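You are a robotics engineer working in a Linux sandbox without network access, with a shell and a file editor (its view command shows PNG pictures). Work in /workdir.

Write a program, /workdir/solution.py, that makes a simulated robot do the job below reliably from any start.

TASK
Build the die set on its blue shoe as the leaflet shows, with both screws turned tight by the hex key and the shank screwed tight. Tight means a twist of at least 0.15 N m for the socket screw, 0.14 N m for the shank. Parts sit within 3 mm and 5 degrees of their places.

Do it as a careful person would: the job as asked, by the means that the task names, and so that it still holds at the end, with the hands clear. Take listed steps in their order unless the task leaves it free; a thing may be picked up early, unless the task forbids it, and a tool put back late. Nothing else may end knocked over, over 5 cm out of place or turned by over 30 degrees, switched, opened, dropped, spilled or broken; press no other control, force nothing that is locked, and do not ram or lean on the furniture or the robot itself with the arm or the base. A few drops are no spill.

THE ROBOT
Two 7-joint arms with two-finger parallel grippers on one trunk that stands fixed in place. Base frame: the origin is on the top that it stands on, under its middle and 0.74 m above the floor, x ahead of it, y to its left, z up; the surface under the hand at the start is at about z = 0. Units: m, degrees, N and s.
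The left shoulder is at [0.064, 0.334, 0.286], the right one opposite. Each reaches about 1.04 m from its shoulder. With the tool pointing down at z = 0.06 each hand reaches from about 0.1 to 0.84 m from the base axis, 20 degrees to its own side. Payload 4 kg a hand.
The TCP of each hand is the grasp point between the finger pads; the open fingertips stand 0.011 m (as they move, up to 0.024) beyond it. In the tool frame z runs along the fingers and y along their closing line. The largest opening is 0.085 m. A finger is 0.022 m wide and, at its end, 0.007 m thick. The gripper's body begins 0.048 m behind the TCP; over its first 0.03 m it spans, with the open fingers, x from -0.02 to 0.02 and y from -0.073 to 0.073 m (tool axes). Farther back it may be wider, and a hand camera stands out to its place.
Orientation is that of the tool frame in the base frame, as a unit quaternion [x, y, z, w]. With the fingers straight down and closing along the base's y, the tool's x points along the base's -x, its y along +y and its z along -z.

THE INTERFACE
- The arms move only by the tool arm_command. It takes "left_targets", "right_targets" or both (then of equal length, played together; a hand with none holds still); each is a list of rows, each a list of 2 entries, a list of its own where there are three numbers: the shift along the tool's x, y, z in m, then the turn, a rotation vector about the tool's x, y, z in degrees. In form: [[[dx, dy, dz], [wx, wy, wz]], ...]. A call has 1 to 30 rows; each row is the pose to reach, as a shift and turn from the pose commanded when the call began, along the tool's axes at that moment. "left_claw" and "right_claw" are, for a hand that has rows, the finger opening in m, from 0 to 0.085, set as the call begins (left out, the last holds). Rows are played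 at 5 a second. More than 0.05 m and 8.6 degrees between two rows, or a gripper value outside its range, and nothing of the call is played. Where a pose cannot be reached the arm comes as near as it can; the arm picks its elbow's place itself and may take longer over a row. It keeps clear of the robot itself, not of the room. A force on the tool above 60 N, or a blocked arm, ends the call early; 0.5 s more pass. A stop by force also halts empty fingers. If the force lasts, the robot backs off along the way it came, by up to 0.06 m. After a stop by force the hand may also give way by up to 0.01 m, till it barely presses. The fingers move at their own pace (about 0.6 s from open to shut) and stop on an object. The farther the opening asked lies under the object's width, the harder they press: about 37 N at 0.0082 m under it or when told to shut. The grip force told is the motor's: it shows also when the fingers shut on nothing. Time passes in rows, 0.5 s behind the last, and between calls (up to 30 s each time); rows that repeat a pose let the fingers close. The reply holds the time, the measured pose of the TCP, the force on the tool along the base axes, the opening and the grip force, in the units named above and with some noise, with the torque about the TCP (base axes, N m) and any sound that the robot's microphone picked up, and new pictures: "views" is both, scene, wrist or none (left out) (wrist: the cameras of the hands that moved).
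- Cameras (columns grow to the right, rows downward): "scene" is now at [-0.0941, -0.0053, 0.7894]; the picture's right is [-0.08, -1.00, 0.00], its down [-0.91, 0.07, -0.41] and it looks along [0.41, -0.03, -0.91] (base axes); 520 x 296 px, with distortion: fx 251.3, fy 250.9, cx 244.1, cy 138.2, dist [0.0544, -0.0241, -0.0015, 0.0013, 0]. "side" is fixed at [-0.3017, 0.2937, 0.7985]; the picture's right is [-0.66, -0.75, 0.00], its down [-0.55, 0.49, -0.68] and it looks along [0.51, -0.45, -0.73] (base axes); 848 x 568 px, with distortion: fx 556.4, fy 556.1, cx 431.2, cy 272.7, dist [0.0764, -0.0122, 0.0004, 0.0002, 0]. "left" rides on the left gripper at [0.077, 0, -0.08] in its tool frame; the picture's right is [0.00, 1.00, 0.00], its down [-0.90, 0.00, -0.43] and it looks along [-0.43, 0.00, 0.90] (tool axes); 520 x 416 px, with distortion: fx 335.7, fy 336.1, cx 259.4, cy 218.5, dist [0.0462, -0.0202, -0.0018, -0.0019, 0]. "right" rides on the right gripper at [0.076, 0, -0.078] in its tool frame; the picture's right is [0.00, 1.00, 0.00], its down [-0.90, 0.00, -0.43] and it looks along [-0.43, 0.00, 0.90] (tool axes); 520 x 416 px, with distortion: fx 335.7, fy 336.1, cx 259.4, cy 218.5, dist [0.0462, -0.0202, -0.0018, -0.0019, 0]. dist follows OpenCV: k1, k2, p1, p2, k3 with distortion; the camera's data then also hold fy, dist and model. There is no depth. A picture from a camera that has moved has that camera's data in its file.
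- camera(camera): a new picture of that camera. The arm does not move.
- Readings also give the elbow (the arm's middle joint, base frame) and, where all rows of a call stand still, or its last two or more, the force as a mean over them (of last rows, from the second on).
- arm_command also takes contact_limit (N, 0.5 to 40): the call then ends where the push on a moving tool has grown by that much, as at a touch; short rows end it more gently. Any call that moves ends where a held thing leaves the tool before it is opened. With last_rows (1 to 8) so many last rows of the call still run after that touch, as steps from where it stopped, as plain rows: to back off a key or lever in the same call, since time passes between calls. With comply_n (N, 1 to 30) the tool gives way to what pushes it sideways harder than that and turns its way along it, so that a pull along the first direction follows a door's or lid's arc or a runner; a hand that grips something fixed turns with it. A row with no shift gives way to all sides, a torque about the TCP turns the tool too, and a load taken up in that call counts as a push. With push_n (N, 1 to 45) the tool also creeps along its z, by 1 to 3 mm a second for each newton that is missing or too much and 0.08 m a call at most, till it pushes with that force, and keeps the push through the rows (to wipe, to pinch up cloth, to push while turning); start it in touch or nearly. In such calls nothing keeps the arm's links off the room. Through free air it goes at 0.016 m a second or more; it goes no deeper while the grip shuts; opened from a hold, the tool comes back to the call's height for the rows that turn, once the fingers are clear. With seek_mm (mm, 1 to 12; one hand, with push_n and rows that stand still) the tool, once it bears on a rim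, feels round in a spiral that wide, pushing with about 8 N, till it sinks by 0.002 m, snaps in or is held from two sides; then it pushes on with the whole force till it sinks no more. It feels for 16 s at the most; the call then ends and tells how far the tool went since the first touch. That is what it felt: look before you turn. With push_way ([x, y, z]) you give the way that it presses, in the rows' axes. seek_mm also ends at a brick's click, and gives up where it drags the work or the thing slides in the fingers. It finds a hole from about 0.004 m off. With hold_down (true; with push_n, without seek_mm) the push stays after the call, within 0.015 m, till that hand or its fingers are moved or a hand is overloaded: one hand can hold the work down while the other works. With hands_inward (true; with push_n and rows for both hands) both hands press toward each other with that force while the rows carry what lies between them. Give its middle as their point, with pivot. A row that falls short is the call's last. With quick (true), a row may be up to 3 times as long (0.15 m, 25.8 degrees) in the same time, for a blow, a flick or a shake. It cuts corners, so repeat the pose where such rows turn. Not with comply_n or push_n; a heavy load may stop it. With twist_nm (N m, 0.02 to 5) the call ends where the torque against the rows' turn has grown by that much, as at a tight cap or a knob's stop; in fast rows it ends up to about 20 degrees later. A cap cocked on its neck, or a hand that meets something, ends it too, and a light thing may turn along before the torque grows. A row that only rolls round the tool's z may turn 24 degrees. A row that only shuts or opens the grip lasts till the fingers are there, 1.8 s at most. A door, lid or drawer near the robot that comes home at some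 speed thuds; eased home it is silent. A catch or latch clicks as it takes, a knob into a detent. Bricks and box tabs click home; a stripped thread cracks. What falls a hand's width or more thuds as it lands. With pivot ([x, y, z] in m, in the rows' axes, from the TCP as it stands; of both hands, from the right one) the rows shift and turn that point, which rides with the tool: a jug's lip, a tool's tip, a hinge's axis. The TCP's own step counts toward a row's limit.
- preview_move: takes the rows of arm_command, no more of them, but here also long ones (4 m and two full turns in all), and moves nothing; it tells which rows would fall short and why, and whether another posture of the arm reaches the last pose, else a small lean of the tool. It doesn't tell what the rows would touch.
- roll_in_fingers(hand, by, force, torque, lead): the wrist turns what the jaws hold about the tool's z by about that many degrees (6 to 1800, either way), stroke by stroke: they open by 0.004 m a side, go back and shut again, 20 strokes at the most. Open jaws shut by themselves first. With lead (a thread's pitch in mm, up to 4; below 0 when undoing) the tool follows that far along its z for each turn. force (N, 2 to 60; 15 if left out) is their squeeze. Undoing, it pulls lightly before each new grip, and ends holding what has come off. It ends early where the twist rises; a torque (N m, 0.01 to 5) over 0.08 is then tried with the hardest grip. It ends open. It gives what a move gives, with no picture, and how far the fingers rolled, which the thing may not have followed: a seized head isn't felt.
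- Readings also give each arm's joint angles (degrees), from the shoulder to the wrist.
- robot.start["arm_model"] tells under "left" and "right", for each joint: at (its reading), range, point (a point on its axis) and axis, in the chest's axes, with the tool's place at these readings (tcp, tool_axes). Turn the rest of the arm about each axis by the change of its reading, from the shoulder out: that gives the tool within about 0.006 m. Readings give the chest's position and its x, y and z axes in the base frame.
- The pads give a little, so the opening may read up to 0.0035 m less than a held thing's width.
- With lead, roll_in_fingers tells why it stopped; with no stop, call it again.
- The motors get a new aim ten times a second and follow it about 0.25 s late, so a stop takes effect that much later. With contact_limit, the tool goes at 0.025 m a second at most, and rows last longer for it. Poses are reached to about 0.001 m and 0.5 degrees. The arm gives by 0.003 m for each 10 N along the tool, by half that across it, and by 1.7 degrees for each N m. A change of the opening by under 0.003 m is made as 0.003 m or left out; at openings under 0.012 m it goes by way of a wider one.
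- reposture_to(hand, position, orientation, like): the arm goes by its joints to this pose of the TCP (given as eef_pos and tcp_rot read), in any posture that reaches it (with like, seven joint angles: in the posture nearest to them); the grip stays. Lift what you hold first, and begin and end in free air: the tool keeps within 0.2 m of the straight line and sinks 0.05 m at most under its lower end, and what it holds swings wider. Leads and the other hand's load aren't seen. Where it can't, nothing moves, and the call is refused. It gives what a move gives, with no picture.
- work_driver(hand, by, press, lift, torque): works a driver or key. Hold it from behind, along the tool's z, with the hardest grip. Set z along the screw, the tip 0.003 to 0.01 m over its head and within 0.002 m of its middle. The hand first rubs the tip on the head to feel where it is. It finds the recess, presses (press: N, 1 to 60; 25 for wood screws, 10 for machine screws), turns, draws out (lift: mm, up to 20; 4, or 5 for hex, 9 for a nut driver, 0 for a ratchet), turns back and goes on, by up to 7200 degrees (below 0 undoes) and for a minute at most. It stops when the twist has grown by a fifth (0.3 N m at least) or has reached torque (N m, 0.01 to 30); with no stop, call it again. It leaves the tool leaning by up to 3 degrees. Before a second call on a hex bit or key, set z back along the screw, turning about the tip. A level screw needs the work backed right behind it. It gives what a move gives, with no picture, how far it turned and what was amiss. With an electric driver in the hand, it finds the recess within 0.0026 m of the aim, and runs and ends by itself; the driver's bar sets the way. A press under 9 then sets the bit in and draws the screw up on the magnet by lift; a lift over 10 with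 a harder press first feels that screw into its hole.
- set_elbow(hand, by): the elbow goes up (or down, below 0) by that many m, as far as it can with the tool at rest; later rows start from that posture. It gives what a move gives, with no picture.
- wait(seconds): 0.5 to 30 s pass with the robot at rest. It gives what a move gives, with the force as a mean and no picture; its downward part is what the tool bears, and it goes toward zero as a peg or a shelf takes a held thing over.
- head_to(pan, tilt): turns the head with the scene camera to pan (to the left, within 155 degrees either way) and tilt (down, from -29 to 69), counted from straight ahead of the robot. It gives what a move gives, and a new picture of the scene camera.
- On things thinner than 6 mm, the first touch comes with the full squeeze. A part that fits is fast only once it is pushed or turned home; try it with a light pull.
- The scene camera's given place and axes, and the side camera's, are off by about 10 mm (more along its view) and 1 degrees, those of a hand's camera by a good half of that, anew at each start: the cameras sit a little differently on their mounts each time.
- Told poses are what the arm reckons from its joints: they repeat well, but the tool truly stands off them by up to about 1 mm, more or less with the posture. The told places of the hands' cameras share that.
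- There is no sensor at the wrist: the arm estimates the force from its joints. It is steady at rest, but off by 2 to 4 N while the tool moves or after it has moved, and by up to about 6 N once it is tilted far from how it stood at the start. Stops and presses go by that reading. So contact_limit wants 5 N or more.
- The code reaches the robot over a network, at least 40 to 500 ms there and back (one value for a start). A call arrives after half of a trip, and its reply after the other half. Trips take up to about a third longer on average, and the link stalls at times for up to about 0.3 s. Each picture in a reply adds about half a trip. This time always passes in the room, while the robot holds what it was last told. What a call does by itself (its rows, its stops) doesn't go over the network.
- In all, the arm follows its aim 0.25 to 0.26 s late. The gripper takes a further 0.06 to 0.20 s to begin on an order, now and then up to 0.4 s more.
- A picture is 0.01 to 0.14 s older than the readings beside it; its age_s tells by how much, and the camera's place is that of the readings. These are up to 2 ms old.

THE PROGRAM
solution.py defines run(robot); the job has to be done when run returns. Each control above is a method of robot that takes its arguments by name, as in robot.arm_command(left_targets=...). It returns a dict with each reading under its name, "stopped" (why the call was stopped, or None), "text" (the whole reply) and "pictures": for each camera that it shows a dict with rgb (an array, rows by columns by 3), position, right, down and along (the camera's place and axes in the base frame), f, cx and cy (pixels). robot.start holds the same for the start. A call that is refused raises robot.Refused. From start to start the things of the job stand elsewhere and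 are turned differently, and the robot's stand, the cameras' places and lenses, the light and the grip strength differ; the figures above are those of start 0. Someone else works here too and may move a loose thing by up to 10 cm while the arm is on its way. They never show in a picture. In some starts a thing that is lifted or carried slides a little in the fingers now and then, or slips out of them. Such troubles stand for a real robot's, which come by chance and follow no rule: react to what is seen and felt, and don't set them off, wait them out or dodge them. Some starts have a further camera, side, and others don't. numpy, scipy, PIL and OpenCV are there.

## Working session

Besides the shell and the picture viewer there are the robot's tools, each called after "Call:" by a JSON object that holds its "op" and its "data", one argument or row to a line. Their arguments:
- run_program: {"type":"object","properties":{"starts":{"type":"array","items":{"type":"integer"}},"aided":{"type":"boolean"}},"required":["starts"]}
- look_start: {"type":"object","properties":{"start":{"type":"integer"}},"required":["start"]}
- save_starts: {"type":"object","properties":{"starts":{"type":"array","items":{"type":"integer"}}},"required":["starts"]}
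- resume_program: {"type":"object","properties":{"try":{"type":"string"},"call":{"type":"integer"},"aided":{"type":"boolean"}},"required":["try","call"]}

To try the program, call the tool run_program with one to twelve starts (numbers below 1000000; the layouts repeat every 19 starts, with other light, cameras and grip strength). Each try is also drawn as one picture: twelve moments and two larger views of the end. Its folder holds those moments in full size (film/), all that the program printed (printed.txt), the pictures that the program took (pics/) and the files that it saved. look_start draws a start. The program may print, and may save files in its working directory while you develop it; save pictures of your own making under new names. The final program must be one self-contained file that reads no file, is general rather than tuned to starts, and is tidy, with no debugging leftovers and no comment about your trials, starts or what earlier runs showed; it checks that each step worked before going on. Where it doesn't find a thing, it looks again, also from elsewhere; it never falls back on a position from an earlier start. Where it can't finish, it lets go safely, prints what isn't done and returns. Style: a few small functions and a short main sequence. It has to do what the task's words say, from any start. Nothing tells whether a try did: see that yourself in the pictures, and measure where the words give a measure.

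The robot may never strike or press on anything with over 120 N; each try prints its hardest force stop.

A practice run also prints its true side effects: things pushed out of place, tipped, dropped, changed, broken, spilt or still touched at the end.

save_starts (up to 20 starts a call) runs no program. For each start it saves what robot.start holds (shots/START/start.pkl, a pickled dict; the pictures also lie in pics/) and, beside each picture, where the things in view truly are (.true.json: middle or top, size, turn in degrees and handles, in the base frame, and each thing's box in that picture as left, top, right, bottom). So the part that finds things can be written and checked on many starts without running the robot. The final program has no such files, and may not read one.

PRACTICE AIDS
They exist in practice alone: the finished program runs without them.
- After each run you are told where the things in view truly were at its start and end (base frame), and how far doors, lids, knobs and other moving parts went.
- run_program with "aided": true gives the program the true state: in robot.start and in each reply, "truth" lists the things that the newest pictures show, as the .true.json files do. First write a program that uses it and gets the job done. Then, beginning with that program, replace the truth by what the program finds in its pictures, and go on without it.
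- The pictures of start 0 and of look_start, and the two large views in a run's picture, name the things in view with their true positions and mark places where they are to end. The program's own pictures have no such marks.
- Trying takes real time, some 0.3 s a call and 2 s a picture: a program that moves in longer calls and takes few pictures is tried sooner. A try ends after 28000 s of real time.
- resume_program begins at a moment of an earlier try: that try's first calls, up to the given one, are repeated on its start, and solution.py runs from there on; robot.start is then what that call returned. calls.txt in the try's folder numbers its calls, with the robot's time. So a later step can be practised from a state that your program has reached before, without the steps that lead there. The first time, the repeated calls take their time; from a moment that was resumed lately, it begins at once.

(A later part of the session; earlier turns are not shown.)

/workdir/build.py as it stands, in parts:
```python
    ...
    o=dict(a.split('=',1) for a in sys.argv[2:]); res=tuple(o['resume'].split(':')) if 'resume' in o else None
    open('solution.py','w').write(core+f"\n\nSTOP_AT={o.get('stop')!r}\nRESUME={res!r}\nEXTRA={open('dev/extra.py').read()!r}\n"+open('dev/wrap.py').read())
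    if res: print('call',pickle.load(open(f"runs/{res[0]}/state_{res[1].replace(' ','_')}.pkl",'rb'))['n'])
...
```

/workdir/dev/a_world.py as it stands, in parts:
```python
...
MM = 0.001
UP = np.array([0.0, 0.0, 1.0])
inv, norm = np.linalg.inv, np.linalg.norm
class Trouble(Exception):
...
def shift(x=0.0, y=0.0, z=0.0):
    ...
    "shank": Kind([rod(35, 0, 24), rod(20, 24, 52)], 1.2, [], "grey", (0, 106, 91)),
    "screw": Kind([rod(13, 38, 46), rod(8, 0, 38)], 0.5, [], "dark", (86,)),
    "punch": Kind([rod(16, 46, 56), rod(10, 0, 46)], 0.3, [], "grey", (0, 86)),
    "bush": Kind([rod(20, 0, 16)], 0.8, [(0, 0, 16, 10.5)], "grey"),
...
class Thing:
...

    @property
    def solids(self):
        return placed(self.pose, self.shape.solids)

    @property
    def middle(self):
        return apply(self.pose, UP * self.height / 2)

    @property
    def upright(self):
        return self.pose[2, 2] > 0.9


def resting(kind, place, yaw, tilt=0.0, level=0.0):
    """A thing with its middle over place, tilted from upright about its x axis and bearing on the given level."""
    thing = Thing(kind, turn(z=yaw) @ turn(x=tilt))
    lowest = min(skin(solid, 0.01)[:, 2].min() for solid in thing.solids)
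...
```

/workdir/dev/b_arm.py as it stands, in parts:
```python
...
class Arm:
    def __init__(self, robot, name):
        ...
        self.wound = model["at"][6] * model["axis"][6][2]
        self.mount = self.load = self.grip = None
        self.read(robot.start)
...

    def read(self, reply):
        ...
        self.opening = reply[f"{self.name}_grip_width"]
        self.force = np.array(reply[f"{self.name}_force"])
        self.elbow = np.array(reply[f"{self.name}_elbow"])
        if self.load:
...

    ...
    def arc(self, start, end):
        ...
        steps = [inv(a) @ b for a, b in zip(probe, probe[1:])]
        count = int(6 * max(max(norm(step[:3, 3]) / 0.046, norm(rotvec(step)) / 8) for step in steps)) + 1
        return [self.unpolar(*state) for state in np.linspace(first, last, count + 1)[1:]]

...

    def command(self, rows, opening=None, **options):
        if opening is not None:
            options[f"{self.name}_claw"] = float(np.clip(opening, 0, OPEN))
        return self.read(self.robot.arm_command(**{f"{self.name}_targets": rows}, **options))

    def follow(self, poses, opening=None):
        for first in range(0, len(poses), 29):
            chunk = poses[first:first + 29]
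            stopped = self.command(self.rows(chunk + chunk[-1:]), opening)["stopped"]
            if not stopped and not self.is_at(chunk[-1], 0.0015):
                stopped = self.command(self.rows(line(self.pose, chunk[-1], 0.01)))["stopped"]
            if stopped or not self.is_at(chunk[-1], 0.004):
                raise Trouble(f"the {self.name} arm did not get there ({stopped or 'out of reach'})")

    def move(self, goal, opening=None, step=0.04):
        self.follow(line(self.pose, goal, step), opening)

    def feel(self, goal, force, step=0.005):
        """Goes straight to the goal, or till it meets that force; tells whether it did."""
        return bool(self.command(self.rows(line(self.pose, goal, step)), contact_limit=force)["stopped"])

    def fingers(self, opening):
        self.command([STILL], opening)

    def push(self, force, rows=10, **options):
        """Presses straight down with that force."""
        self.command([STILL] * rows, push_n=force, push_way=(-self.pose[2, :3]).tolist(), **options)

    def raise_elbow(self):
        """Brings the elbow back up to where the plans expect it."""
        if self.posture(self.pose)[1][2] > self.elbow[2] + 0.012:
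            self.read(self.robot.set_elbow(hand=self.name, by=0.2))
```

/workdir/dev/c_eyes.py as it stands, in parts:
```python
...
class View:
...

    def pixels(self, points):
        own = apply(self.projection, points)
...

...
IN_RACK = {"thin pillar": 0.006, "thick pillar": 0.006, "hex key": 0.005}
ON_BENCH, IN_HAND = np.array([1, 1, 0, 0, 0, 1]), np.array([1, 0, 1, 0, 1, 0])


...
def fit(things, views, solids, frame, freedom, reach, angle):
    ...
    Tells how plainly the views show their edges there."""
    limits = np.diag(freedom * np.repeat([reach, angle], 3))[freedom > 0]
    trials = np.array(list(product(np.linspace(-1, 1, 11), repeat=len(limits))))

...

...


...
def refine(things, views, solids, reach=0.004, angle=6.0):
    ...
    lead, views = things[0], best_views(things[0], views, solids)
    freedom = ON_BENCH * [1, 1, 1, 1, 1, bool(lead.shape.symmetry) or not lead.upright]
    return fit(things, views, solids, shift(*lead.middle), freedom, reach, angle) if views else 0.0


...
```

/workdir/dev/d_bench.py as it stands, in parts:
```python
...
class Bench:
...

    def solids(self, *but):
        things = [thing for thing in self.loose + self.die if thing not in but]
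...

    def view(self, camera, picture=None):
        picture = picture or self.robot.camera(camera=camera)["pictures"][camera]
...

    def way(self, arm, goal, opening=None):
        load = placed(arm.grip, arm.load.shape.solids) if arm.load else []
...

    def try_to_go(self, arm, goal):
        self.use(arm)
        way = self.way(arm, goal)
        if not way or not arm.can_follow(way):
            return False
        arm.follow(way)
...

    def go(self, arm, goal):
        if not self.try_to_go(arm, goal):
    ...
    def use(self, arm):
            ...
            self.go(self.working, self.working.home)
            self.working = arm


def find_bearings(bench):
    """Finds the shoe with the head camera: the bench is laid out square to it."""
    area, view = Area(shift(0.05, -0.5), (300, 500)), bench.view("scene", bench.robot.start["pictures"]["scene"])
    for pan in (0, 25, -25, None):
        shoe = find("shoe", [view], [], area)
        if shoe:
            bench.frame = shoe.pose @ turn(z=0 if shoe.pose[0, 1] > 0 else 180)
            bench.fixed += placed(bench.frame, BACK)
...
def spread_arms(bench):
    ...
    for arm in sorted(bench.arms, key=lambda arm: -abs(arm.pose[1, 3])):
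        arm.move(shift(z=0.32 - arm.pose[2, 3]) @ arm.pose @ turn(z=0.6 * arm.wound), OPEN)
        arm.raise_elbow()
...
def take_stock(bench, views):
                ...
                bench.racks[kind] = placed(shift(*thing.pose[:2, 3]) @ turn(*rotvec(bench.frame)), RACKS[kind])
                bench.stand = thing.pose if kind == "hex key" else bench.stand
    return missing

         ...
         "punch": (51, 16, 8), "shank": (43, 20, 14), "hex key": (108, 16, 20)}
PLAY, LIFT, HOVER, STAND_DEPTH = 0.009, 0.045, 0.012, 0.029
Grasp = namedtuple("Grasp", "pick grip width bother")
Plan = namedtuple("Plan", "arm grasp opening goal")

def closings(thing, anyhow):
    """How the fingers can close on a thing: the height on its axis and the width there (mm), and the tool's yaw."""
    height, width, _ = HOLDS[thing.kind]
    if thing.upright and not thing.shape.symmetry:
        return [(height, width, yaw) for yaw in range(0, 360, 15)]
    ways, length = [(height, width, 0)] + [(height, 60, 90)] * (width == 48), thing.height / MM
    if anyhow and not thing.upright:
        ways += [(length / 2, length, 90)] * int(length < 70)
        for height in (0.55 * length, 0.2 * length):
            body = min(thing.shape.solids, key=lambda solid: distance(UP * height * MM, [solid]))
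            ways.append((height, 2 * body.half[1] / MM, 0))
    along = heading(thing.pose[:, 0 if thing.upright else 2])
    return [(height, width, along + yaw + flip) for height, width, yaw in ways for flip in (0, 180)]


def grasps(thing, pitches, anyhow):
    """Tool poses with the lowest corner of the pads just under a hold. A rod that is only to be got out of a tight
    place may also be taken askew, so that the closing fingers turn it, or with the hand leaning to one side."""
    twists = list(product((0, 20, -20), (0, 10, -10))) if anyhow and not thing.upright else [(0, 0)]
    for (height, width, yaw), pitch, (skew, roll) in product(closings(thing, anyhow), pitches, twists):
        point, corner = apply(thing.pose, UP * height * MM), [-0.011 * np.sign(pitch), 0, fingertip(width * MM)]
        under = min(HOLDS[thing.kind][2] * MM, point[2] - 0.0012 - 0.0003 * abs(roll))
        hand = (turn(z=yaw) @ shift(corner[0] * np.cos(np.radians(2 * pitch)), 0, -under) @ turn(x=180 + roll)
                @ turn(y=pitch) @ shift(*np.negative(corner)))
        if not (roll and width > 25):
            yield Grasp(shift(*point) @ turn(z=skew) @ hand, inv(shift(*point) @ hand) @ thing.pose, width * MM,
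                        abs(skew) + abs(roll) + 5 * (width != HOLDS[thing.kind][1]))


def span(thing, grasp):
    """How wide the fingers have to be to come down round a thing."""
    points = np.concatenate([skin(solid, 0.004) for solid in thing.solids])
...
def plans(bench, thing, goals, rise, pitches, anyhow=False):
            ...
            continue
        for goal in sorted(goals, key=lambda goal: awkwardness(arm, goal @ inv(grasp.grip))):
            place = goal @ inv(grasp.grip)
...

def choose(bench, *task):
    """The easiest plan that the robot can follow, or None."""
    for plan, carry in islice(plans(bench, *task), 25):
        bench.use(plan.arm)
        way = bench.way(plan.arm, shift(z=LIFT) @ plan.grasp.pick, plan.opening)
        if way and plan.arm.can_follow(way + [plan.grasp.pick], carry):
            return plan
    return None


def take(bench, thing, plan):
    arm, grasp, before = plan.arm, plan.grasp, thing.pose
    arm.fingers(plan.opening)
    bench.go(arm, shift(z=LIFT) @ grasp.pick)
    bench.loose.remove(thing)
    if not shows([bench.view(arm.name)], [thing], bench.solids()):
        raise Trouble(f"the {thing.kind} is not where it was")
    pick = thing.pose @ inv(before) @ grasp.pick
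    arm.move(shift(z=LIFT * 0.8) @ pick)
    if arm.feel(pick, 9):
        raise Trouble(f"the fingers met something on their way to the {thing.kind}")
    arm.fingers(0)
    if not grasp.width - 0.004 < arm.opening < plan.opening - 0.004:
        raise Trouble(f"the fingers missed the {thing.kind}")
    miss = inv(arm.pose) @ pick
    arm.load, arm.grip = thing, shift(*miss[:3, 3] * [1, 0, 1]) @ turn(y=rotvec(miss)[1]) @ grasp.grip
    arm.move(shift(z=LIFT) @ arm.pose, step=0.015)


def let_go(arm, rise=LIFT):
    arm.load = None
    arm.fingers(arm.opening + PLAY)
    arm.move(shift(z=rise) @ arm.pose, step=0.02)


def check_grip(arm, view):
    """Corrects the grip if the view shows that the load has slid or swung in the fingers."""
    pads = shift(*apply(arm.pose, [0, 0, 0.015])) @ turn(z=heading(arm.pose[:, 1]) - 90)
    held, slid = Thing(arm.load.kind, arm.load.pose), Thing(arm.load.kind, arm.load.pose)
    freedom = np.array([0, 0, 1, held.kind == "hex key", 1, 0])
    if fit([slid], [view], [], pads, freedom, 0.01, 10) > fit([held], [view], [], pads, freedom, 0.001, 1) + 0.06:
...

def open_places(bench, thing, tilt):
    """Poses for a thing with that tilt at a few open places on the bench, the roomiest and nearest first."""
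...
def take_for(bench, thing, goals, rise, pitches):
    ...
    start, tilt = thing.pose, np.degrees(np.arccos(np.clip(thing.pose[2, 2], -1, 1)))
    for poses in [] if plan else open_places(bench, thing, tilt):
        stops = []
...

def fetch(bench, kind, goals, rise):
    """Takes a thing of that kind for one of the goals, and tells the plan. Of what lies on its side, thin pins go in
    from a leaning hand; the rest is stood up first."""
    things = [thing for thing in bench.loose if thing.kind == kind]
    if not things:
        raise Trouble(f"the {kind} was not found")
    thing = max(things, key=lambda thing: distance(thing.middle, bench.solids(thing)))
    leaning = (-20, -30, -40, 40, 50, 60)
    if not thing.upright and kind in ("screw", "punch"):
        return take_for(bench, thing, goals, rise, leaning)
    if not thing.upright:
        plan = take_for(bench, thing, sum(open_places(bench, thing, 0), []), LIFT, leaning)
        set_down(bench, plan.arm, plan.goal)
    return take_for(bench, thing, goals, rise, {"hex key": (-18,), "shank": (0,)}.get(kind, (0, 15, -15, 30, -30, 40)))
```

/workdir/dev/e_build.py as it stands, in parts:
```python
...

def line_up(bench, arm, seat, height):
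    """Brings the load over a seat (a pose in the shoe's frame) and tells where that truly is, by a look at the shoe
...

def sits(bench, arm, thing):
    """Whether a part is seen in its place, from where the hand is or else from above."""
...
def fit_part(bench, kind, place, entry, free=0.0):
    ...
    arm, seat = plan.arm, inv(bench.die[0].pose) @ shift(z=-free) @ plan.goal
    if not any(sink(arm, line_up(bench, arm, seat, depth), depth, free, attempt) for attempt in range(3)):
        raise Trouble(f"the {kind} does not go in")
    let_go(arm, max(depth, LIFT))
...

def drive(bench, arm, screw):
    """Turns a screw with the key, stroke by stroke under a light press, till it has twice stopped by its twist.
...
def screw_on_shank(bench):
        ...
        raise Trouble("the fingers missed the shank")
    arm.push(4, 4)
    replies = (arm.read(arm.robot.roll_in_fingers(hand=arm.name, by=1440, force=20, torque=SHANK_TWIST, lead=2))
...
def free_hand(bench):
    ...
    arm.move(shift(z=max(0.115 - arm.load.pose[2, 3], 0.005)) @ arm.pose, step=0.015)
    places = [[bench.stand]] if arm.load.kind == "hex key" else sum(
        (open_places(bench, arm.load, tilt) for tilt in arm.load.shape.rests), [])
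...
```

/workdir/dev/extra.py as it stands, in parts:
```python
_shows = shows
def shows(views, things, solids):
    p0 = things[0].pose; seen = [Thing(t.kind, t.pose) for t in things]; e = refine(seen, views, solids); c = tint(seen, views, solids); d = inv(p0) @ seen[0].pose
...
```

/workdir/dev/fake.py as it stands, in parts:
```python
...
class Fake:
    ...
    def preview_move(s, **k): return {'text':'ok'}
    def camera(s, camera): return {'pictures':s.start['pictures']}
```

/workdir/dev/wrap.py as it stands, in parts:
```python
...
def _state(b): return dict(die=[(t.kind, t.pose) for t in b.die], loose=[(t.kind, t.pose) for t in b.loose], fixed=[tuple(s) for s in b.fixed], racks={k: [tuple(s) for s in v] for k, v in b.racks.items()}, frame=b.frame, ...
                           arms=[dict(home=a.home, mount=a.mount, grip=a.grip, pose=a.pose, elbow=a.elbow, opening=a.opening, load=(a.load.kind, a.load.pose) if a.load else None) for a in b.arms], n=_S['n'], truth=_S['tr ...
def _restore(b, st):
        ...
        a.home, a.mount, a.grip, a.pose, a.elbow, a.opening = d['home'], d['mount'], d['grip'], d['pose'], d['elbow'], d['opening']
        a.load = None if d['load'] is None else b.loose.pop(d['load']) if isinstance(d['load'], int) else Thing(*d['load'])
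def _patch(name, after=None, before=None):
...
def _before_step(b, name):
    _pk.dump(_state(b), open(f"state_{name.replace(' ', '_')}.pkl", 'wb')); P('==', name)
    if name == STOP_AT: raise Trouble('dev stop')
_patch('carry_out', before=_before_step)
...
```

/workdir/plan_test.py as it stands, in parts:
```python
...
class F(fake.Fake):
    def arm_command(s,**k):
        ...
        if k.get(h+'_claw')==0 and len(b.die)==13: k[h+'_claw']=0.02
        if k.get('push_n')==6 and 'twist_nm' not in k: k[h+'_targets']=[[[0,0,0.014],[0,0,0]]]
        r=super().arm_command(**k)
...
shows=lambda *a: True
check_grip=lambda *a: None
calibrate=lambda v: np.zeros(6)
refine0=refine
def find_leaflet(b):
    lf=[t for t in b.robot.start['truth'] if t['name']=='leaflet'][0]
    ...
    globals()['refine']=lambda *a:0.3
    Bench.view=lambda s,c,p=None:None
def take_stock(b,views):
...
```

```bash
cd /workdir && cat > ed.py <<'E'
def sub(f,a,b):
    f='dev/'+{'a':'a_world','b':'b_arm','c':'c_eyes','d':'d_bench','e':'e_build'}.get(f,f)+'.py'
    s=open(f).read(); assert s.count(a)==1,(f,s.count(a),a); open(f,'w').write(s.replace(a,b))
def between(f,a,z,b):
    f='dev/'+{'a':'a_world','b':'b_arm','c':'c_eyes','d':'d_bench','e':'e_build'}.get(f,f)+'.py'
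    s=open(f).read(); assert s.count(a)==1,(f,s.count(a),a); i=s.index(a); j=s.index(z,i+1) if z else len(s); open(f,'w').write(s[:i]+b+s[j:])
E
python3 - <<'E'
from ed import *
# ---- world
sub('a','"dark", (86,)),','"dark", (86, 180)),')
sub('a','"grey", (0, 86)),','"grey", (0, 86, 180)),')
sub('a','''        return self.pose[2, 2] > 0.9
''','''        return self.pose[2, 2] > 0.9

    @property
    def lying(self):
        return abs(self.pose[2, 2]) < 0.9
''')
# ---- arm
sub('b','''        self.force = np.array(reply[f"{self.name}_force"])
''','''        self.joints = reply[f"{self.name}_joint angles"]
''')
sub('b','self.mount = self.load = self.grip = None','self.mount = self.load = self.grip = self.hold = None')
sub('b','''        count = int(6 * max(max(norm(step[:3, 3]) / 0.046, norm(rotvec(step)) / 8) for step in steps)) + 1
''','''        pace = 0.028 if self.load else 0.046
        count = int(6 * max(max(norm(step[:3, 3]) / pace, norm(rotvec(step)) / 8) for step in steps)) + 1
''')
between('b','    def command(self','    def feel(','''    def command(self, rows, opening=None, **options):
        """Plays the rows; tells why they were stopped, if they were."""
        if opening is not None:
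            options[f"{self.name}_claw"] = float(np.clip(opening, 0, OPEN))
        stopped = self.read(self.robot.arm_command(**{f"{self.name}_targets": rows}, **options))["stopped"] or ""
        if self.load and "left the tool" in stopped:
            raise Trouble(f"the {self.load.kind} slipped out of the fingers")
        return stopped

    def follow(self, poses, opening=None):
        """Goes through the poses in free air; tells whether the arm could reach the last."""
        for first in range(0, len(poses), 29):
            chunk = poses[first:first + 29]
            stopped = self.command(self.rows(chunk + chunk[-1:]), opening)
            if not stopped and not self.is_at(chunk[-1], 0.0015):
                stopped = self.command(self.rows(line(self.pose, chunk[-1], 0.01)))
            if stopped:
                raise Trouble(f"the {self.name} arm was {stopped}")
            if not self.is_at(chunk[-1], 0.004):
                return False
        return True

    def move(self, goal, opening=None, step=0.04):
        if not self.follow(line(self.pose, goal, step), opening):
            raise Trouble(f"the {self.name} arm did not get there")

    def travel(self, goal, solids):
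        """Goes to the goal round the solids, if there is a way; tells whether it got there."""
        load = placed(self.grip, self.load.shape.solids) if self.load else []
        way = self.route(self.pose, goal, outline(self.opening, load), solids)
        if not (way and self.can_follow(way) and self.follow(way)):
            return False
        self.raise_elbow()
        return True

''')
sub('b','return bool(self.command(self.rows(line(self.pose, goal, step)), contact_limit=force)["stopped"])','return bool(self.command(self.rows(line(self.pose, goal, step)), contact_limit=force))')
s=open('dev/b_arm.py').read().rstrip()+'''

    def face_front(self):
        """Turns the shoulder round if it reaches out backward, where it would soon come to the end of its range."""
        if abs(self.joints[2]) > 90:
            lean, bend, _, nod, _ = self.posture(self.pose)[0]
            self.read(self.robot.reposture_to(
                hand=self.name, position=self.pose[:3, 3].tolist(),
                orientation=Rotation.from_matrix(self.pose[:3, :3]).as_quat().tolist(),
                like=[-self.side * self.polar(self.pose)[0], lean, 0, bend, 0, nod, self.joints[6]]))
'''
open('dev/b_arm.py','w').write(s)
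# ---- eyes
sub('c','''    def pixels(self, points):''','''    def carry(self, motion):
        """Moves the camera, and with it what stood in its way."""
        self.told, self.blockers = motion @ self.pose, placed(motion, self.blockers)
        self.correct(np.zeros(6))

    def pixels(self, points):''')
sub('c','ON_BENCH, IN_HAND = np.array([1, 1, 0, 0, 0, 1]), np.array([1, 0, 1, 0, 1, 0])\n','')
sub('c','limits = np.diag(freedom * np.repeat([reach, angle], 3))[freedom > 0]','limits = np.diag(np.repeat([reach, angle], 3))[np.array(freedom) > 0]')
sub('c','freedom = ON_BENCH * [1, 1, 1, 1, 1, bool(lead.shape.symmetry) or not lead.upright]','freedom = 1, 1, 0, 0, 0, bool(lead.shape.symmetry) or lead.lying')
between('c','def shows(views',None,'''def copies(things):
    return [Thing(thing.kind, thing.pose) for thing in things]


def shows(views, things, solids):
    """Whether the views show the things about where they are thought to be; if so, fits them to the views."""
    near, far = copies(things), copies(things)
    fits = (refine(near, views, solids), near), (refine(far, views, solids, 0.013, 18) - 0.04, far)
    plain, seen = max(fits, key=lambda pair: pair[0])
    if plain < 0.14 or plain < 0.2 and tint(seen, views, solids) < 0.3:
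        return False
    for thing, better in zip(things, seen):
        thing.pose = better.pose
    return True
''')
# ---- bench
between('d','    def solids(self, *but):','    def view(self','''    @property
    def idle(self):
        return self.arms[self.working is self.arms[0]]

    def solids(self, *but):
        things = [thing for thing in self.loose + self.die if thing not in but]
        return self.fixed + sum(self.racks.values(), []) + [solid for thing in things for solid in thing.solids]

    def obstacles(self, arm, *but):
        """What is in an arm's way once it is the working one."""
        other, pose = (self.idle, self.idle.pose) if arm is self.working else (self.working, self.working.home)
        return self.solids(*but) + other.solids(pose, other.posture(pose)[1])

''')
between('d','    def way(self, arm','    def go(self','''    def try_to_go(self, arm, goal):
        self.use(arm)
        return arm.travel(goal, self.obstacles(arm))

''')
sub('d','''            self.working = arm

''','''            self.working = arm

    def send_idle(self, goals):
        """Brings the idle arm to the first of the goals that it can reach, clear of the working hand as that turns."""
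        arm = self.working
        solids = self.solids() + arm.solids(arm.pose, arm.elbow) + placed(arm.pose, [rod(280, -170, 0)])
        if not any(room(self.idle, goal, 0, OPEN, solids) > 0.003 and self.idle.travel(goal, solids) for goal in goals):
            raise Trouble(f"the {self.idle.name} arm has no clear way")

''')
between('d','        arm.move(shift(z=0.32 - arm.pose','def find_leaflet','''        bearing, *_, spin = arm.polar(arm.pose @ turn(z=0.6 * arm.wound))
        arm.move(arm.unpolar(bearing, 0.38, 0.32, spin=spin), OPEN)
        arm.raise_elbow()
        arm.face_front()
        if not any(arm.travel(arm.unpolar(bearing * arm.side, 0.38, 0.32), solids)
                   for bearing in (70, 45, 20, 0, -10, -20, -30)):
            raise Trouble(f"the {arm.name} arm has no room")
        arm.home = arm.pose


''')
sub('d','''                bench.stand = thing.pose if kind == "hex key" else bench.stand
''','')
sub('d','Grasp = namedtuple("Grasp", "pick grip width bother")','Grasp = namedtuple("Grasp", "pick grip hold width bother")')
between('d','def closings(thing','def span(','''def closings(thing, anyhow):
    """How the fingers can close on a thing: the height on its axis and the width there (mm), and the tool's yaw."""
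    height, width = ON_SHAFT if thing.kind == "hex key" and thing.lying else HOLDS[thing.kind][:2]
    if not thing.lying and not thing.shape.symmetry:
        return [(height, width, yaw) for yaw in range(0, 360, 15)]
    ways, length = [(height, width, 0)] + [(height, 60, 90)] * (width == 48), thing.height / MM
    if anyhow and thing.lying:
        ways += [(length / 2, length, 90)] * int(length < 70)
        for height in (0.55 * length, 0.2 * length):
            body = min(thing.shape.solids, key=lambda solid: distance(UP * height * MM, [solid]))
            ways.append((height, 2 * body.half[1] / MM, 0))
    along = heading(thing.pose[:, 2 if thing.lying else 0])
    return [(height, width, along + yaw + flip) for height, width, yaw in ways for flip in (0, 180)]


def grasps(thing, pitches, anyhow):
    """Tool poses with the lowest corner of the pads just under a hold. A rod that is only to be got out of a tight
    place may also be taken askew, so that the closing fingers turn it, or with the hand leaning to one side."""
    twists = list(product((0, 20, -20), (0, 10, -10))) if anyhow and thing.lying else [(0, 0)]
    for (height, width, yaw), pitch, (skew, roll) in product(closings(thing, anyhow), pitches, twists):
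        point, corner = apply(thing.pose, UP * height * MM), [-0.011 * np.sign(pitch), 0, fingertip(width * MM)]
        under = min(HOLDS[thing.kind][2] * MM, point[2] - 0.0005 - 0.00025 * abs(roll))
        hand = (shift(*point) @ turn(z=yaw) @ shift(corner[0] * np.cos(np.radians(2 * pitch)), 0, -under)
                @ turn(x=180 + roll) @ turn(y=pitch) @ shift(*np.negative(corner)))
        pose = thing.pose if thing.pose[2, 2] > -0.9 else shift(*thing.pose[:3, 3]) @ turn(z=yaw + 90) @ turn(x=180)
        if not (roll and width > 25):
            yield Grasp(shift(*point) @ turn(z=skew) @ shift(*-point) @ hand, inv(hand) @ pose, height * MM, width * MM,
                        abs(skew) + abs(roll) + 5 * (width != HOLDS[thing.kind][1]))


''')
sub('d','PLAY, LIFT, HOVER, STAND_DEPTH','ON_SHAFT = 64, 6.3\nPLAY, LIFT, HOVER, STAND_DEPTH')
between('d','def choose(bench','def open_places','''def choose(bench, *task):
    """The easiest plan that the robot can follow, or None."""
    for plan, carry in islice(plans(bench, *task), 25):
        arm, pick = plan.arm, plan.grasp.pick
        bench.use(arm)
        way = arm.route(arm.pose, shift(z=LIFT) @ pick, outline(plan.opening), bench.obstacles(arm))
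        if way and arm.can_follow(way + [pick], carry):
            return plan
    return None


def close_on(arm, pick, width, kind):
    """Comes down from over a thing and grips it."""
    opening = arm.opening
    arm.move(shift(z=LIFT * 0.8) @ pick)
    if arm.feel(pick, 9) and arm.pose[2, 3] > pick[2, 3] + 0.0025:
        raise Trouble(f"the fingers met something on their way to the {kind}")
    arm.fingers(0)
    if not max(width - 0.004, 0.003) < arm.opening < opening - 0.004:
        raise Trouble(f"the fingers missed the {kind}")


def take(bench, thing, plan):
    arm, grasp, before = plan.arm, plan.grasp, thing.pose
    arm.fingers(plan.opening)
    bench.go(arm, shift(z=LIFT) @ grasp.pick)
    bench.loose.remove(thing)
    if not shows([bench.view(arm.name)], [thing], bench.solids()):
        raise Trouble(f"the {thing.kind} is not where it was")
    if thing.kind == "hex key" and bench.stand is None:
        bench.stand = thing.pose
    pick = thing.pose @ inv(before) @ grasp.pick
    close_on(arm, pick, grasp.width, thing.kind)
    miss = inv(arm.pose) @ pick
    arm.load, arm.hold = thing, grasp.hold
    arm.grip = shift(*miss[:3, 3] * [1, 0, 1]) @ turn(y=rotvec(miss)[1]) @ grasp.grip
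    arm.move(shift(z=LIFT) @ arm.pose, step=0.015)


def let_go(arm, rise=LIFT):
    arm.load = None
    arm.fingers(arm.opening + PLAY)
    arm.move(shift(z=rise) @ arm.pose, step=0.02)


def by_handle(arm):
    """Whether the hand holds the key by its handle, which hides the shaft from that hand's camera."""
    return arm.load.kind == "hex key" and arm.hold > 0.1


def check_grip(arm, views):
    """Corrects the grip if the views show that the load has slid or swung in the fingers."""
    pads = shift(*apply(arm.load.pose, UP * arm.hold)) @ turn(z=heading(arm.pose[:, 1]) - 90)
    held, slid = copies([arm.load] * 2)
    freedom = by_handle(arm), 0, 1, by_handle(arm), 1, 0
    if fit([slid], views, [], pads, freedom, 0.01, 12) > fit([held], views, [], pads, freedom, 0.001, 1) + 0.06:
        arm.load.pose = slid.pose
    elif by_handle(arm):
        arm.load.pose = held.pose
    arm.grip = inv(arm.pose) @ arm.load.pose


def hover(bench, arm, goal, height):
    """Brings the load to that height over a goal, and tells the view from there."""
    bench.go(arm, shift(z=height) @ goal @ inv(arm.grip))
    view = bench.view(arm.name)
    if not by_handle(arm):
        check_grip(arm, [view])
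    return view


def line_up(bench, arm, seat, height):
    """Brings the load over a seat (a pose in the shoe's frame) and tells where that truly is, by a look at the shoe
    from there or, if the load hides it, from beside."""
    for aside in (0, 0.06, -0.06):
        goal = shift(*arm.pose[:3, 1] * aside) @ bench.die[0].pose @ seat
        view = hover(bench, arm, goal, height + HOVER)
        if shows([view], bench.die, bench.solids(*bench.die) + arm.load.solids):
            goal = bench.die[0].pose @ seat
            if aside:
                bench.go(arm, shift(z=height + HOVER) @ goal @ inv(arm.grip))
            return goal
    raise Trouble("the shoe is not where it was")


def line_up_key(bench, arm, seat):
    """Lines the key up with a seat on the die. On the way the idle arm looks at it from the side, before and after
    a quarter turn, to measure how it sits in the fingers."""
    bench.go(arm, shift(z=HOVER) @ bench.die[0].pose @ seat @ turn(z=-90) @ inv(arm.grip))
    if bench.idle.is_at(bench.idle.home, 0.01):
        middle = apply(bench.die[0].pose, UP * 0.1)
        posts = [downward(middle, yaw, pitch) @ shift(z=-back)
                 for yaw, pitch, back in product(range(0, 360, 15), (65, -35), (0.2, 0.25, 0.3))]
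        bench.send_idle(sorted(posts, key=lambda post: 300 * norm(post[:3, 3] - middle) - bench.idle.slack(post)))
    first, turned = bench.view(bench.idle.name), arm.pose
    goal = line_up(bench, arm, seat, 0)
    second, die = bench.view(bench.idle.name), copies(bench.die)
    refine(die, [second], bench.solids(*bench.die) + arm.load.solids)
    agree = bench.die[0].pose @ inv(die[0].pose)
    first.carry(arm.pose @ inv(turned) @ agree)
    second.carry(agree)
    check_grip(arm, [first, second])
    return goal


def sink(arm, goal, depth, free, firm=False, seek=False):
    """Lowers the load into a guide of that depth till it is free above the goal; backs out if it does not get there."""
    def left():
        return arm.load.pose[2, 3] - goal[2, 3]

    def tool(height):
        return shift(z=height) @ goal @ inv(arm.grip)

    arm.move(tool(depth + 0.005), step=0.005)
    arm.feel(tool(free or -0.003), 8, 0.004)
    if seek and left() > depth - 0.0015:
        arm.push(12, seek_mm=3)
    if free + 0.0015 < left() < depth - 0.0015:
        arm.feel(shift(z=free - left() - 0.003) @ arm.pose, 30 if firm else 12, 0.003)
    if left() < free + 0.0015:
        return True
    arm.move(shift(z=depth + HOVER - left()) @ arm.pose, step=0.01)
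    return False


def scatter(count):
    """A shift that spirals outward with the count, to try beside a place that was missed."""
    return turn(z=137.5 * count) @ shift(0.0006 * np.sqrt(max(count, 0))) @ turn(z=-137.5 * count)


def lower(bench, arm, goal):
    """Lowers the load from just over a goal till it bears, and lets go."""
    thing = arm.load
    arm.feel(shift(z=-0.002) @ goal @ inv(arm.grip), 7, 0.003)
    thing.pose = shift(*thing.pose[:2, 3], goal[2, 3]) @ turn(*rotvec(goal))
    bench.loose.append(thing)
    let_go(arm)


def stow_key(bench, arm):
    stand = min(bench.stand, bench.stand @ turn(z=180), key=lambda goal: awkwardness(arm, goal @ inv(arm.grip)))
    for attempt in range(9):
        if by_handle(arm) and attempt % 3 == 0:
            over = shift(*apply(bench.die[0].pose, UP * 0.065))
            line_up_key(bench, arm, inv(bench.die[0].pose) @ over @ turn(z=45 - arm.polar(over @ inv(arm.grip))[5]))
            bench.send_idle([bench.idle.home])
        goal = scatter(attempt) @ stand
        hover(bench, arm, goal, STAND_DEPTH + HOVER)
        if sink(arm, goal, STAND_DEPTH, 0.012):
            return lower(bench, arm, goal)
    raise Trouble("the hex key does not go into its stand")


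def set_down(bench, arm, goal):
    hover(bench, arm, goal, LIFT)
    lower(bench, arm, goal)


''')
sub('d','for poses in [] if plan else open_places(bench, thing, tilt):','for poses in [] if plan or thing.kind == "hex key" and thing.upright else open_places(bench, thing, tilt):')
between('d','def fetch(bench',None,'''def fetch(bench, kind, goals, rise):
    """Takes a thing of that kind for one of the goals, and tells the plan. What stands on its head is laid down first.
    Of what lies on its side, thin pins go in from a leaning hand; the rest is stood up first."""
    things = [thing for thing in bench.loose if thing.kind == kind]
    if not things:
        raise Trouble(f"the {kind} was not found")
    thing = max(things, key=lambda thing: distance(thing.middle, bench.solids(thing)))
    if not thing.upright and not thing.lying:
        plan = take_for(bench, thing, sum(open_places(bench, thing, 86), []), LIFT, LEANING)
        set_down(bench, plan.arm, plan.goal)
    if thing.lying and kind in ("screw", "punch"):
        return take_for(bench, thing, goals, rise, LEANING)
    if thing.lying and kind == "hex key":
        stow_key(bench, take_for(bench, thing, [bench.stand, bench.stand @ turn(z=180)], LIFT, LEANING).arm)
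    elif thing.lying:
        plan = take_for(bench, thing, sum(open_places(bench, thing, 0), []), LIFT, LEANING)
        set_down(bench, plan.arm, plan.goal)
    return take_for(bench, thing, goals, rise, (0,) if kind in ("hex key", "shank") else (0, 15, -15, 30, -30, 40))
''')
sub('d','ON_SHAFT = 64, 6.3\n','ON_SHAFT, LEANING = (64, 6.3), (-20, -30, -40, 40, 50, 60)\n')
# ---- build
between('e','def line_up(bench','def sits(','')
sub('e','''    if not any(sink(arm, line_up(bench, arm, seat, depth), depth, free, attempt) for attempt in range(3)):
''','''    firm = (plan.goal @ inv(arm.grip))[2, 2] < -0.8
    if not any(sink(arm, line_up(bench, arm, seat, depth), depth, free, firm, attempt) for attempt in range(4)):
''')
between('e','def drive(bench','    arm.push(4, 4)','''def aim_key(bench, head):
    """Brings the key over a screw's head (a pose in the shoe's frame), wound back for a stroke, and tells where the
    head is. A key that has tilted in the fingers is taken anew from its stand."""
    for _ in range(6):
        pose = bench.die[0].pose @ head
        if not bench.working.load:
            fetch(bench, "hex key", [pose @ turn(z=yaw) for yaw in range(0, 360, 20)], HOVER + 0.005)
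        arm = bench.working
        goal = line_up_key(bench, arm, head @ turn(z=STROKE / 2 - arm.polar(pose @ inv(arm.grip))[5]))
        if -arm.grip[2, 2] > np.cos(np.radians(4)):
            return goal
        stow_key(bench, arm)
    raise Trouble("the hex key does not stay straight in the fingers")


def drive(bench, screw):
    """Turns a screw with the key, stroke by stroke under a light press, till it has twice stopped by its twist.
    A stroke is a little over four sixths of a turn, so that the key drops into the socket again early in the next."""
    head, stops = inv(bench.die[0].pose) @ shift(*screw.pose[:3, 3] + UP * screw.height), 0
    for stroke in range(26):
        goal, arm = aim_key(bench, head @ scatter(stroke - 14)), bench.working
        arm.move(shift(z=0.004) @ goal @ inv(arm.grip), step=0.005)
        arm.push(PRESS, 8)
        tip = shift(z=arm.load.pose[2, 3] - goal[2, 3]) @ goal
        rows = arm.rows([tip @ turn(z=-angle) @ inv(arm.grip) for angle in np.linspace(0, STROKE, 31)[1:]])
        stopped = arm.command(rows, push_n=PRESS, twist_nm=SCREW_TWIST)
        stops += "torque" in stopped and arm.load.pose[2, 3] < SEATED_SCREW + screw.height - 0.002
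        arm.move(shift(z=goal[2, 3] + HOVER - arm.load.pose[2, 3]) @ arm.pose, step=0.01)
        if stops == 2:
            screw.pose = shift(z=SEATED_SCREW - screw.pose[2, 3]) @ screw.pose
            return
    raise Trouble("a screw does not come tight")


def tighten_screws(bench):
    for screw in [thing for thing in bench.die if thing.kind == "screw"]:
        if screw.pose[2, 3] > SEATED_SCREW + 0.001:
            drive(bench, screw)
    if bench.working.load:
        stow_key(bench, bench.working)
    pick_up_key(bench)


def screw_on_shank(bench):
    arm, pick = reach_over(bench, UP * (0.117 + fingertip(0.02)), 0.02 + PLAY)
    close_on(arm, pick, 0.02, "shank")
''')
between('d','    if thing.lying and kind == "hex key":','        plan = take_for(bench, thing, sum(open_places(bench, thing, 0)','    if thing.lying:\n')
sub('d','''def fetch(bench''','''def pick_up_key(bench):
    """Puts the key back in its stand if it lies on the bench."""
    key = pick_out(bench, "hex key")
    if key.lying:
        stow_key(bench, take_for(bench, key, [bench.stand, bench.stand @ turn(z=180)], LIFT, LEANING).arm)


def fetch(bench''')
sub('d','''    things = [thing for thing in bench.loose if thing.kind == kind]
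    if not things:
        raise Trouble(f"the {kind} was not found")
    thing = max(things, key=lambda thing: distance(thing.middle, bench.solids(thing)))
''','''    thing = pick_out(bench, kind)
''')
sub('d','''def pick_up_key(bench):''','''def pick_out(bench, kind):
    """The loose thing of that kind that has the most room round it."""
    things = [thing for thing in bench.loose if thing.kind == kind]
    if not things:
        raise Trouble(f"the {kind} was not found")
    return max(things, key=lambda thing: distance(thing.middle, bench.solids(thing)))


def pick_up_key(bench):''')
sub('e','''        if not bench.working.load:
            fetch(''','''        if not bench.working.load:
            pick_up_key(bench)
            fetch(''')
between('e','    places = [[bench.stand]]','        for goal in sorted(goals','''    if arm.load.kind == "hex key":
        return stow_key(bench, arm)
    for goals in sum((open_places(bench, arm.load, tilt) for tilt in arm.load.shape.rests), []):
''')
# ---- dev tools
open('dev/extra.py','w').write('''_refine = refine
def refine(*a):
    _S['edges'] = _S.get('edges', [0])[-1:] + [_refine(*a)]; return _S['edges'][-1]
_shows = shows
def shows(views, things, solids):
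    p0 = things[0].pose; ok = _shows(views, things, solids); d = inv(p0) @ things[0].pose
    if len(views) == 1 or not ok: P('  shows' if ok else '  NOT SHOWN', _tb.extract_stack()[-2].name, things[0].kind, f"edge {np.array(_S['edges']) * 100} moved {d[:2, 3] * 1000} {rotvec(d)[2]:.1f}", _err(things[0]))
    return ok
_fit = fit
def fit(*a):
    _S['fits'] = _S.get('fits', [0])[-1:] + [_fit(*a)]; return _S['fits'][-1]
_cg = check_grip
def check_grip(arm, views):
    e0 = _err(arm.load); g = arm.grip; _cg(arm, views); d = arm.grip @ inv(g)
    P('  grip', e0, f"fits {np.array(_S['fits']) * 100}", '' if np.allclose(g, arm.grip) else f"CORRECTED foot {(arm.grip - g)[:3, 3] * 1000} {rotvec(d)} -> {_err(arm.load)}", f"tip {arm.grip[:3, 3] * 1000} lean {np.degrees(np.arccos(min(-arm.grip[2, 2], 1))):.1f}" if arm.load.kind == 'hex key' else '')
_patch('spread_arms', lambda r, b: P('spread', [np.round(a.joints) for a in b.arms]))
_si = Bench.send_idle
def _send(s, goals): _si(s, goals); P('  idle at', s.idle.name, s.idle.polar(s.idle.pose) * [1, 1000, 1000, 1, 1, 1], f'slack {s.idle.slack(s.idle.pose):.0f}')
Bench.send_idle = _send
''')
sub('wrap','grip=a.grip, pose','grip=a.grip, hold=a.hold, pose')
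sub('wrap',"        a.load = None if d['load']","        a.hold = d.get('hold')\n        a.load = None if d['load']")
sub('wrap',"if name == STOP_AT: raise Trouble('dev stop')","if name == STOP_AT: raise SystemExit")
sub('wrap','''f" Tz={''','''f" T={''')
E
sed -i "s/k.get('push_n')==6/k.get('push_n')==PRESS/; s/^check_grip=lambda \*a: None/check_grip=lambda *a: None\nclass FV:\n    def carry(s,m): pass\n_si=Bench.send_idle\ndef _send(s,g):\n    _si(s,g); p=s.idle.pose; OUT.append('home' if len(g)==1 else f'POST {s.idle.name[0]} pitch {np.degrees(np.arcsin(p[2,0])):.0f} d {norm(p[:3,3]-apply(s.die[0].pose,UP*0.1)):.2f} slack {s.idle.slack(p):.0f}')\nBench.send_idle=_send/; s/Bench.view=lambda s,c,p=None:None/Bench.view=lambda s,c,p=None:FV()/; /b.stand=t.pose/d; s/    def work_driver.*/    def reposture_to(s,**k): return dict(s.r)/; s/\[\[\[0,0,0.014\]/[[[0,0,0.016]/" plan_test.py && sed -i 's/    def camera(s, camera)/    def reposture_to(s, **k): return dict(s.r)\n    def camera(s, camera)/' dev/fake.py && (python3 plan_test.py 0 1 2 3 4 5 6 7 8 9 > pa.txt 2>&1 & python3 plan_test.py 10 11 12 13 14 15 16 17 18 > pb.txt 2>&1; wait); cut -c1-620 pa.txt pb.txt
```

```text
Still running in the background as job /tmp/bash_jobs.1000/5e83b9993624 (pid 6305).
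```

```bash
cd /workdir; J=/tmp/bash_jobs.1000/5e83b9993624; ls $J; cat $J/rc 2>/dev/null; cat $J/stderr | tail -20; cut -c1-620 pa.txt pb.txt | head -60; ps aux | grep plan_test | head
```

```text
pid
stderr
stdout
waiter
Traceback (most recent call last):
  File "/workdir/plan_test.py", line 51, in <module>
    try: run(r)
         ~~~^^^
  File "/workdir/dev/e_build.py", line 190, in run
    carry_out(bench, left[0])
    ~~~~~~~~~^^^^^^^^^^^^^^^^
  File "/workdir/dev/e_build.py", line 171, in carry_out
    raise Trouble(reason)
          ~~~~~~~^^^^^^^^
  File "/workdir/plan_test.py", line 46, in T
    def T(s,t): Exception.__init__(s,t); OUT.append('TROUBLE '+t+' @'+'/'.join(f'{f.name}:{f.lineno}' for f in traceback.extract_stack()[-4:-1]))
                                                    ~~~~~~~~~~^~
TypeError: can only concatenate str (not "Trouble") to str
0 95s 1493 rows 24 views, die blo l15>15, bush r0>0, strippe r-15>-15b5, screw r-40>46, TROUBLE the screw cannot be reached @fit_part:24/fetch:466/take_for:438, 18 views, TROUBLE the screw cannot be reached @fit_part:24/fetch:466/take_for:438, 18 views, TROUBLE the screw cannot be reached @fit_part:24/fetch:466/take_for:438, 18 views, TROUBLE the screw cannot be reached @fit_part:24/fetch:466/take_for:438, 18 views, TROUBLE the screw cannot be reached @fit_part:24/fetch:466/take_for:438
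Traceback (most recent call last):
  File "/workdir/plan_test.py", line 51, in <module>
    try: run(r)
         ~~~^^^
  File "/workdir/dev/e_build.py", line 190, in run
    carry_out(bench, left[0])
    ~~~~~~~~~^^^^^^^^^^^^^^^^
  File "/workdir/dev/e_build.py", line 171, in carry_out
    raise Trouble(reason)
          ~~~~~~~^^^^^^^^
  File "/workdir/plan_test.py", line 46, in T
    def T(s,t): Exception.__init__(s,t); OUT.append('TROUBLE '+t+' @'+'/'.join(f'{f.name}:{f.lineno}' for f in traceback.extract_stack()[-4:-1]))
                                                    ~~~~~~~~~~^~
TypeError: can only concatenate str (not "Trouble") to str
10 127s 1523 rows 24 views, die blo r0>-0, bush l0>0, strippe r0>0, screw l-30>56, TROUBLE the screw cannot be reached @fit_part:24/fetch:466/take_for:438, 18 views, TROUBLE the screw cannot be reached @fit_part:24/fetch:466/take_for:438, 18 views, TROUBLE the screw cannot be reached @fit_part:24/fetch:466/take_for:438, 18 views, TROUBLE the screw cannot be reached @fit_part:24/fetch:466/take_for:438, 18 views, TROUBLE the screw cannot be reached @fit_part:24/fetch:466/take_for:438
Traceback (most recent call last):
  File "/workdir/plan_test.py", line 51, in <module>
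    try: run(r)
         ~~~^^^
  File "/workdir/dev/e_build.py", line 190, in run
    carry_out(bench, left[0])
    ~~~~~~~~~^^^^^^^^^^^^^^^^
  File "/workdir/dev/e_build.py", line 171, in carry_out
    raise Trouble(reason)
          ~~~~~~~^^^^^^^^
  File "/workdir/plan_test.py", line 46, in T
    def T(s,t): Exception.__init__(s,t); OUT.append('TROUBLE '+t+' @'+'/'.join(f'{f.name}:{f.lineno}' for f in traceback.extract_stack()[-4:-1]))
                                                    ~~~~~~~~~~^~
TypeError: can only concatenate str (not "Trouble") to str
11 136s 1302 rows 24 views, die blo r0>-0, bush r0>-0, strippe r0>-0, TROUBLE the screw cannot be reached @fit_part:24/fetch:466/take_for:438, 18 views, TROUBLE the screw cannot be reached @fit_part:24/fetch:466/take_for:438, 18 views, TROUBLE the screw cannot be reached @fit_part:24/fetch:466/take_for:438, 18 views, TROUBLE the screw cannot be reached @fit_part:24/fetch:466/take_for:438, 18 views, TROUBLE the screw cannot be reached @fit_part:24/fetch:466/take_for:438
12 33s 2148 rows 24 views, die blo l0>0b5, bush r0>0, strippe r0>0b5, screw l10>10, screw l-30>56, screw l0>0b5 r3.9, screw r-30>56, hex key r0>0, POST l pitch 65 d 0.20 slack 20, home, thin pi r0>0, thick p r0>0, spring r0>-0, spring r0>0, top pla r0>0, punch r0>-0, shank r0>0b5, shank r-30>76, shank r0>-0
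13 16s 2001 rows 24 views, die blo r0>0, bush r0>-0, strippe r0>0, screw l0>0b5, screw l-30>56, screw l0>0b5, screw r-30>56, hex key r0>0, POST l pitch 65 d 0.20 slack 15, home, thin pi r0>0, thick p r0>0, spring r0>-0, spring l0>0, top pla l0>-0, punch l0>0, shank l-40>66, shank l0>0
14 18s 2130 rows 24 views, die blo l0>-0, bush l0>0, strippe l0>0, screw r-30>56, screw r-10>-10, screw l-20>66, hex key r0>0, POST l pitch 65 d 0.20 slack 18, home, thin pi l0>-0, thick p l0>-0, spring l0>-0, spring l0>-0, top pla r0>-0, punch r0>0, shank r0>-0, shank l-40>66, shank l0>0
15 16s 2010 rows 24 views, die blo r0>0b5, bush r0>-0, strippe r15>15, screw l20>20b10, screw r-30>56, screw l-20>66, hex key r0>0, POST l pitch 65 d 0.20 slack 20, home, thin pi r0>0, thick p r0>0, spring r0>0, spring r0>-0, top pla r0>0, punch r0>0, shank r-30>76, shank r0>0
16 22s 2212 rows 24 views, die blo r15>15, bush r0>-0, strippe l0>-0, screw l10>10b5, screw r-30>56, screw l0>0b15, screw l40>-46, hex key l0>0, POST r pitch 65 d 0.25 slack 17, home, thin pi l0>-0, thick p l0>-0, spring r30>30, spring r0>-0, top pla r0>0, punch l0>-0, shank r-30>76 r5.8, shank r0>-0
17 17s 2101 rows 24 views, die blo r0>-0, bush l0>0, strippe r0>0, screw l-20>66, screw l0>-0b25, screw l-20>66, hex key l0>0, POST r pitch 65 d 0.25 slack 16, home, thin pi l0>-0, thick p l0>-0, spring r0>-0, spring r0>-0, top pla l15>15, punch l0>-0, shank r50>-56, shank r0>-0
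18 23s 2256 rows 24 views, die blo r0>-0, bush l0>0, strippe r0>-0, screw l10>10, screw l-30>56, screw r0>0b5, screw l-30>56, hex key l0>0, POST r pitch 65 d 0.25 slack 16, home, thin pi l0>-0, thick p l0>-0, spring r0>0, spring r0>-0, top pla r15>15, punch r0>-0, shank r0>0, shank l-30>76, shank l0>-0
agent     6343  0.0  0.0   4320  2612 ?        S    12:43   0:00 grep plan_test
```

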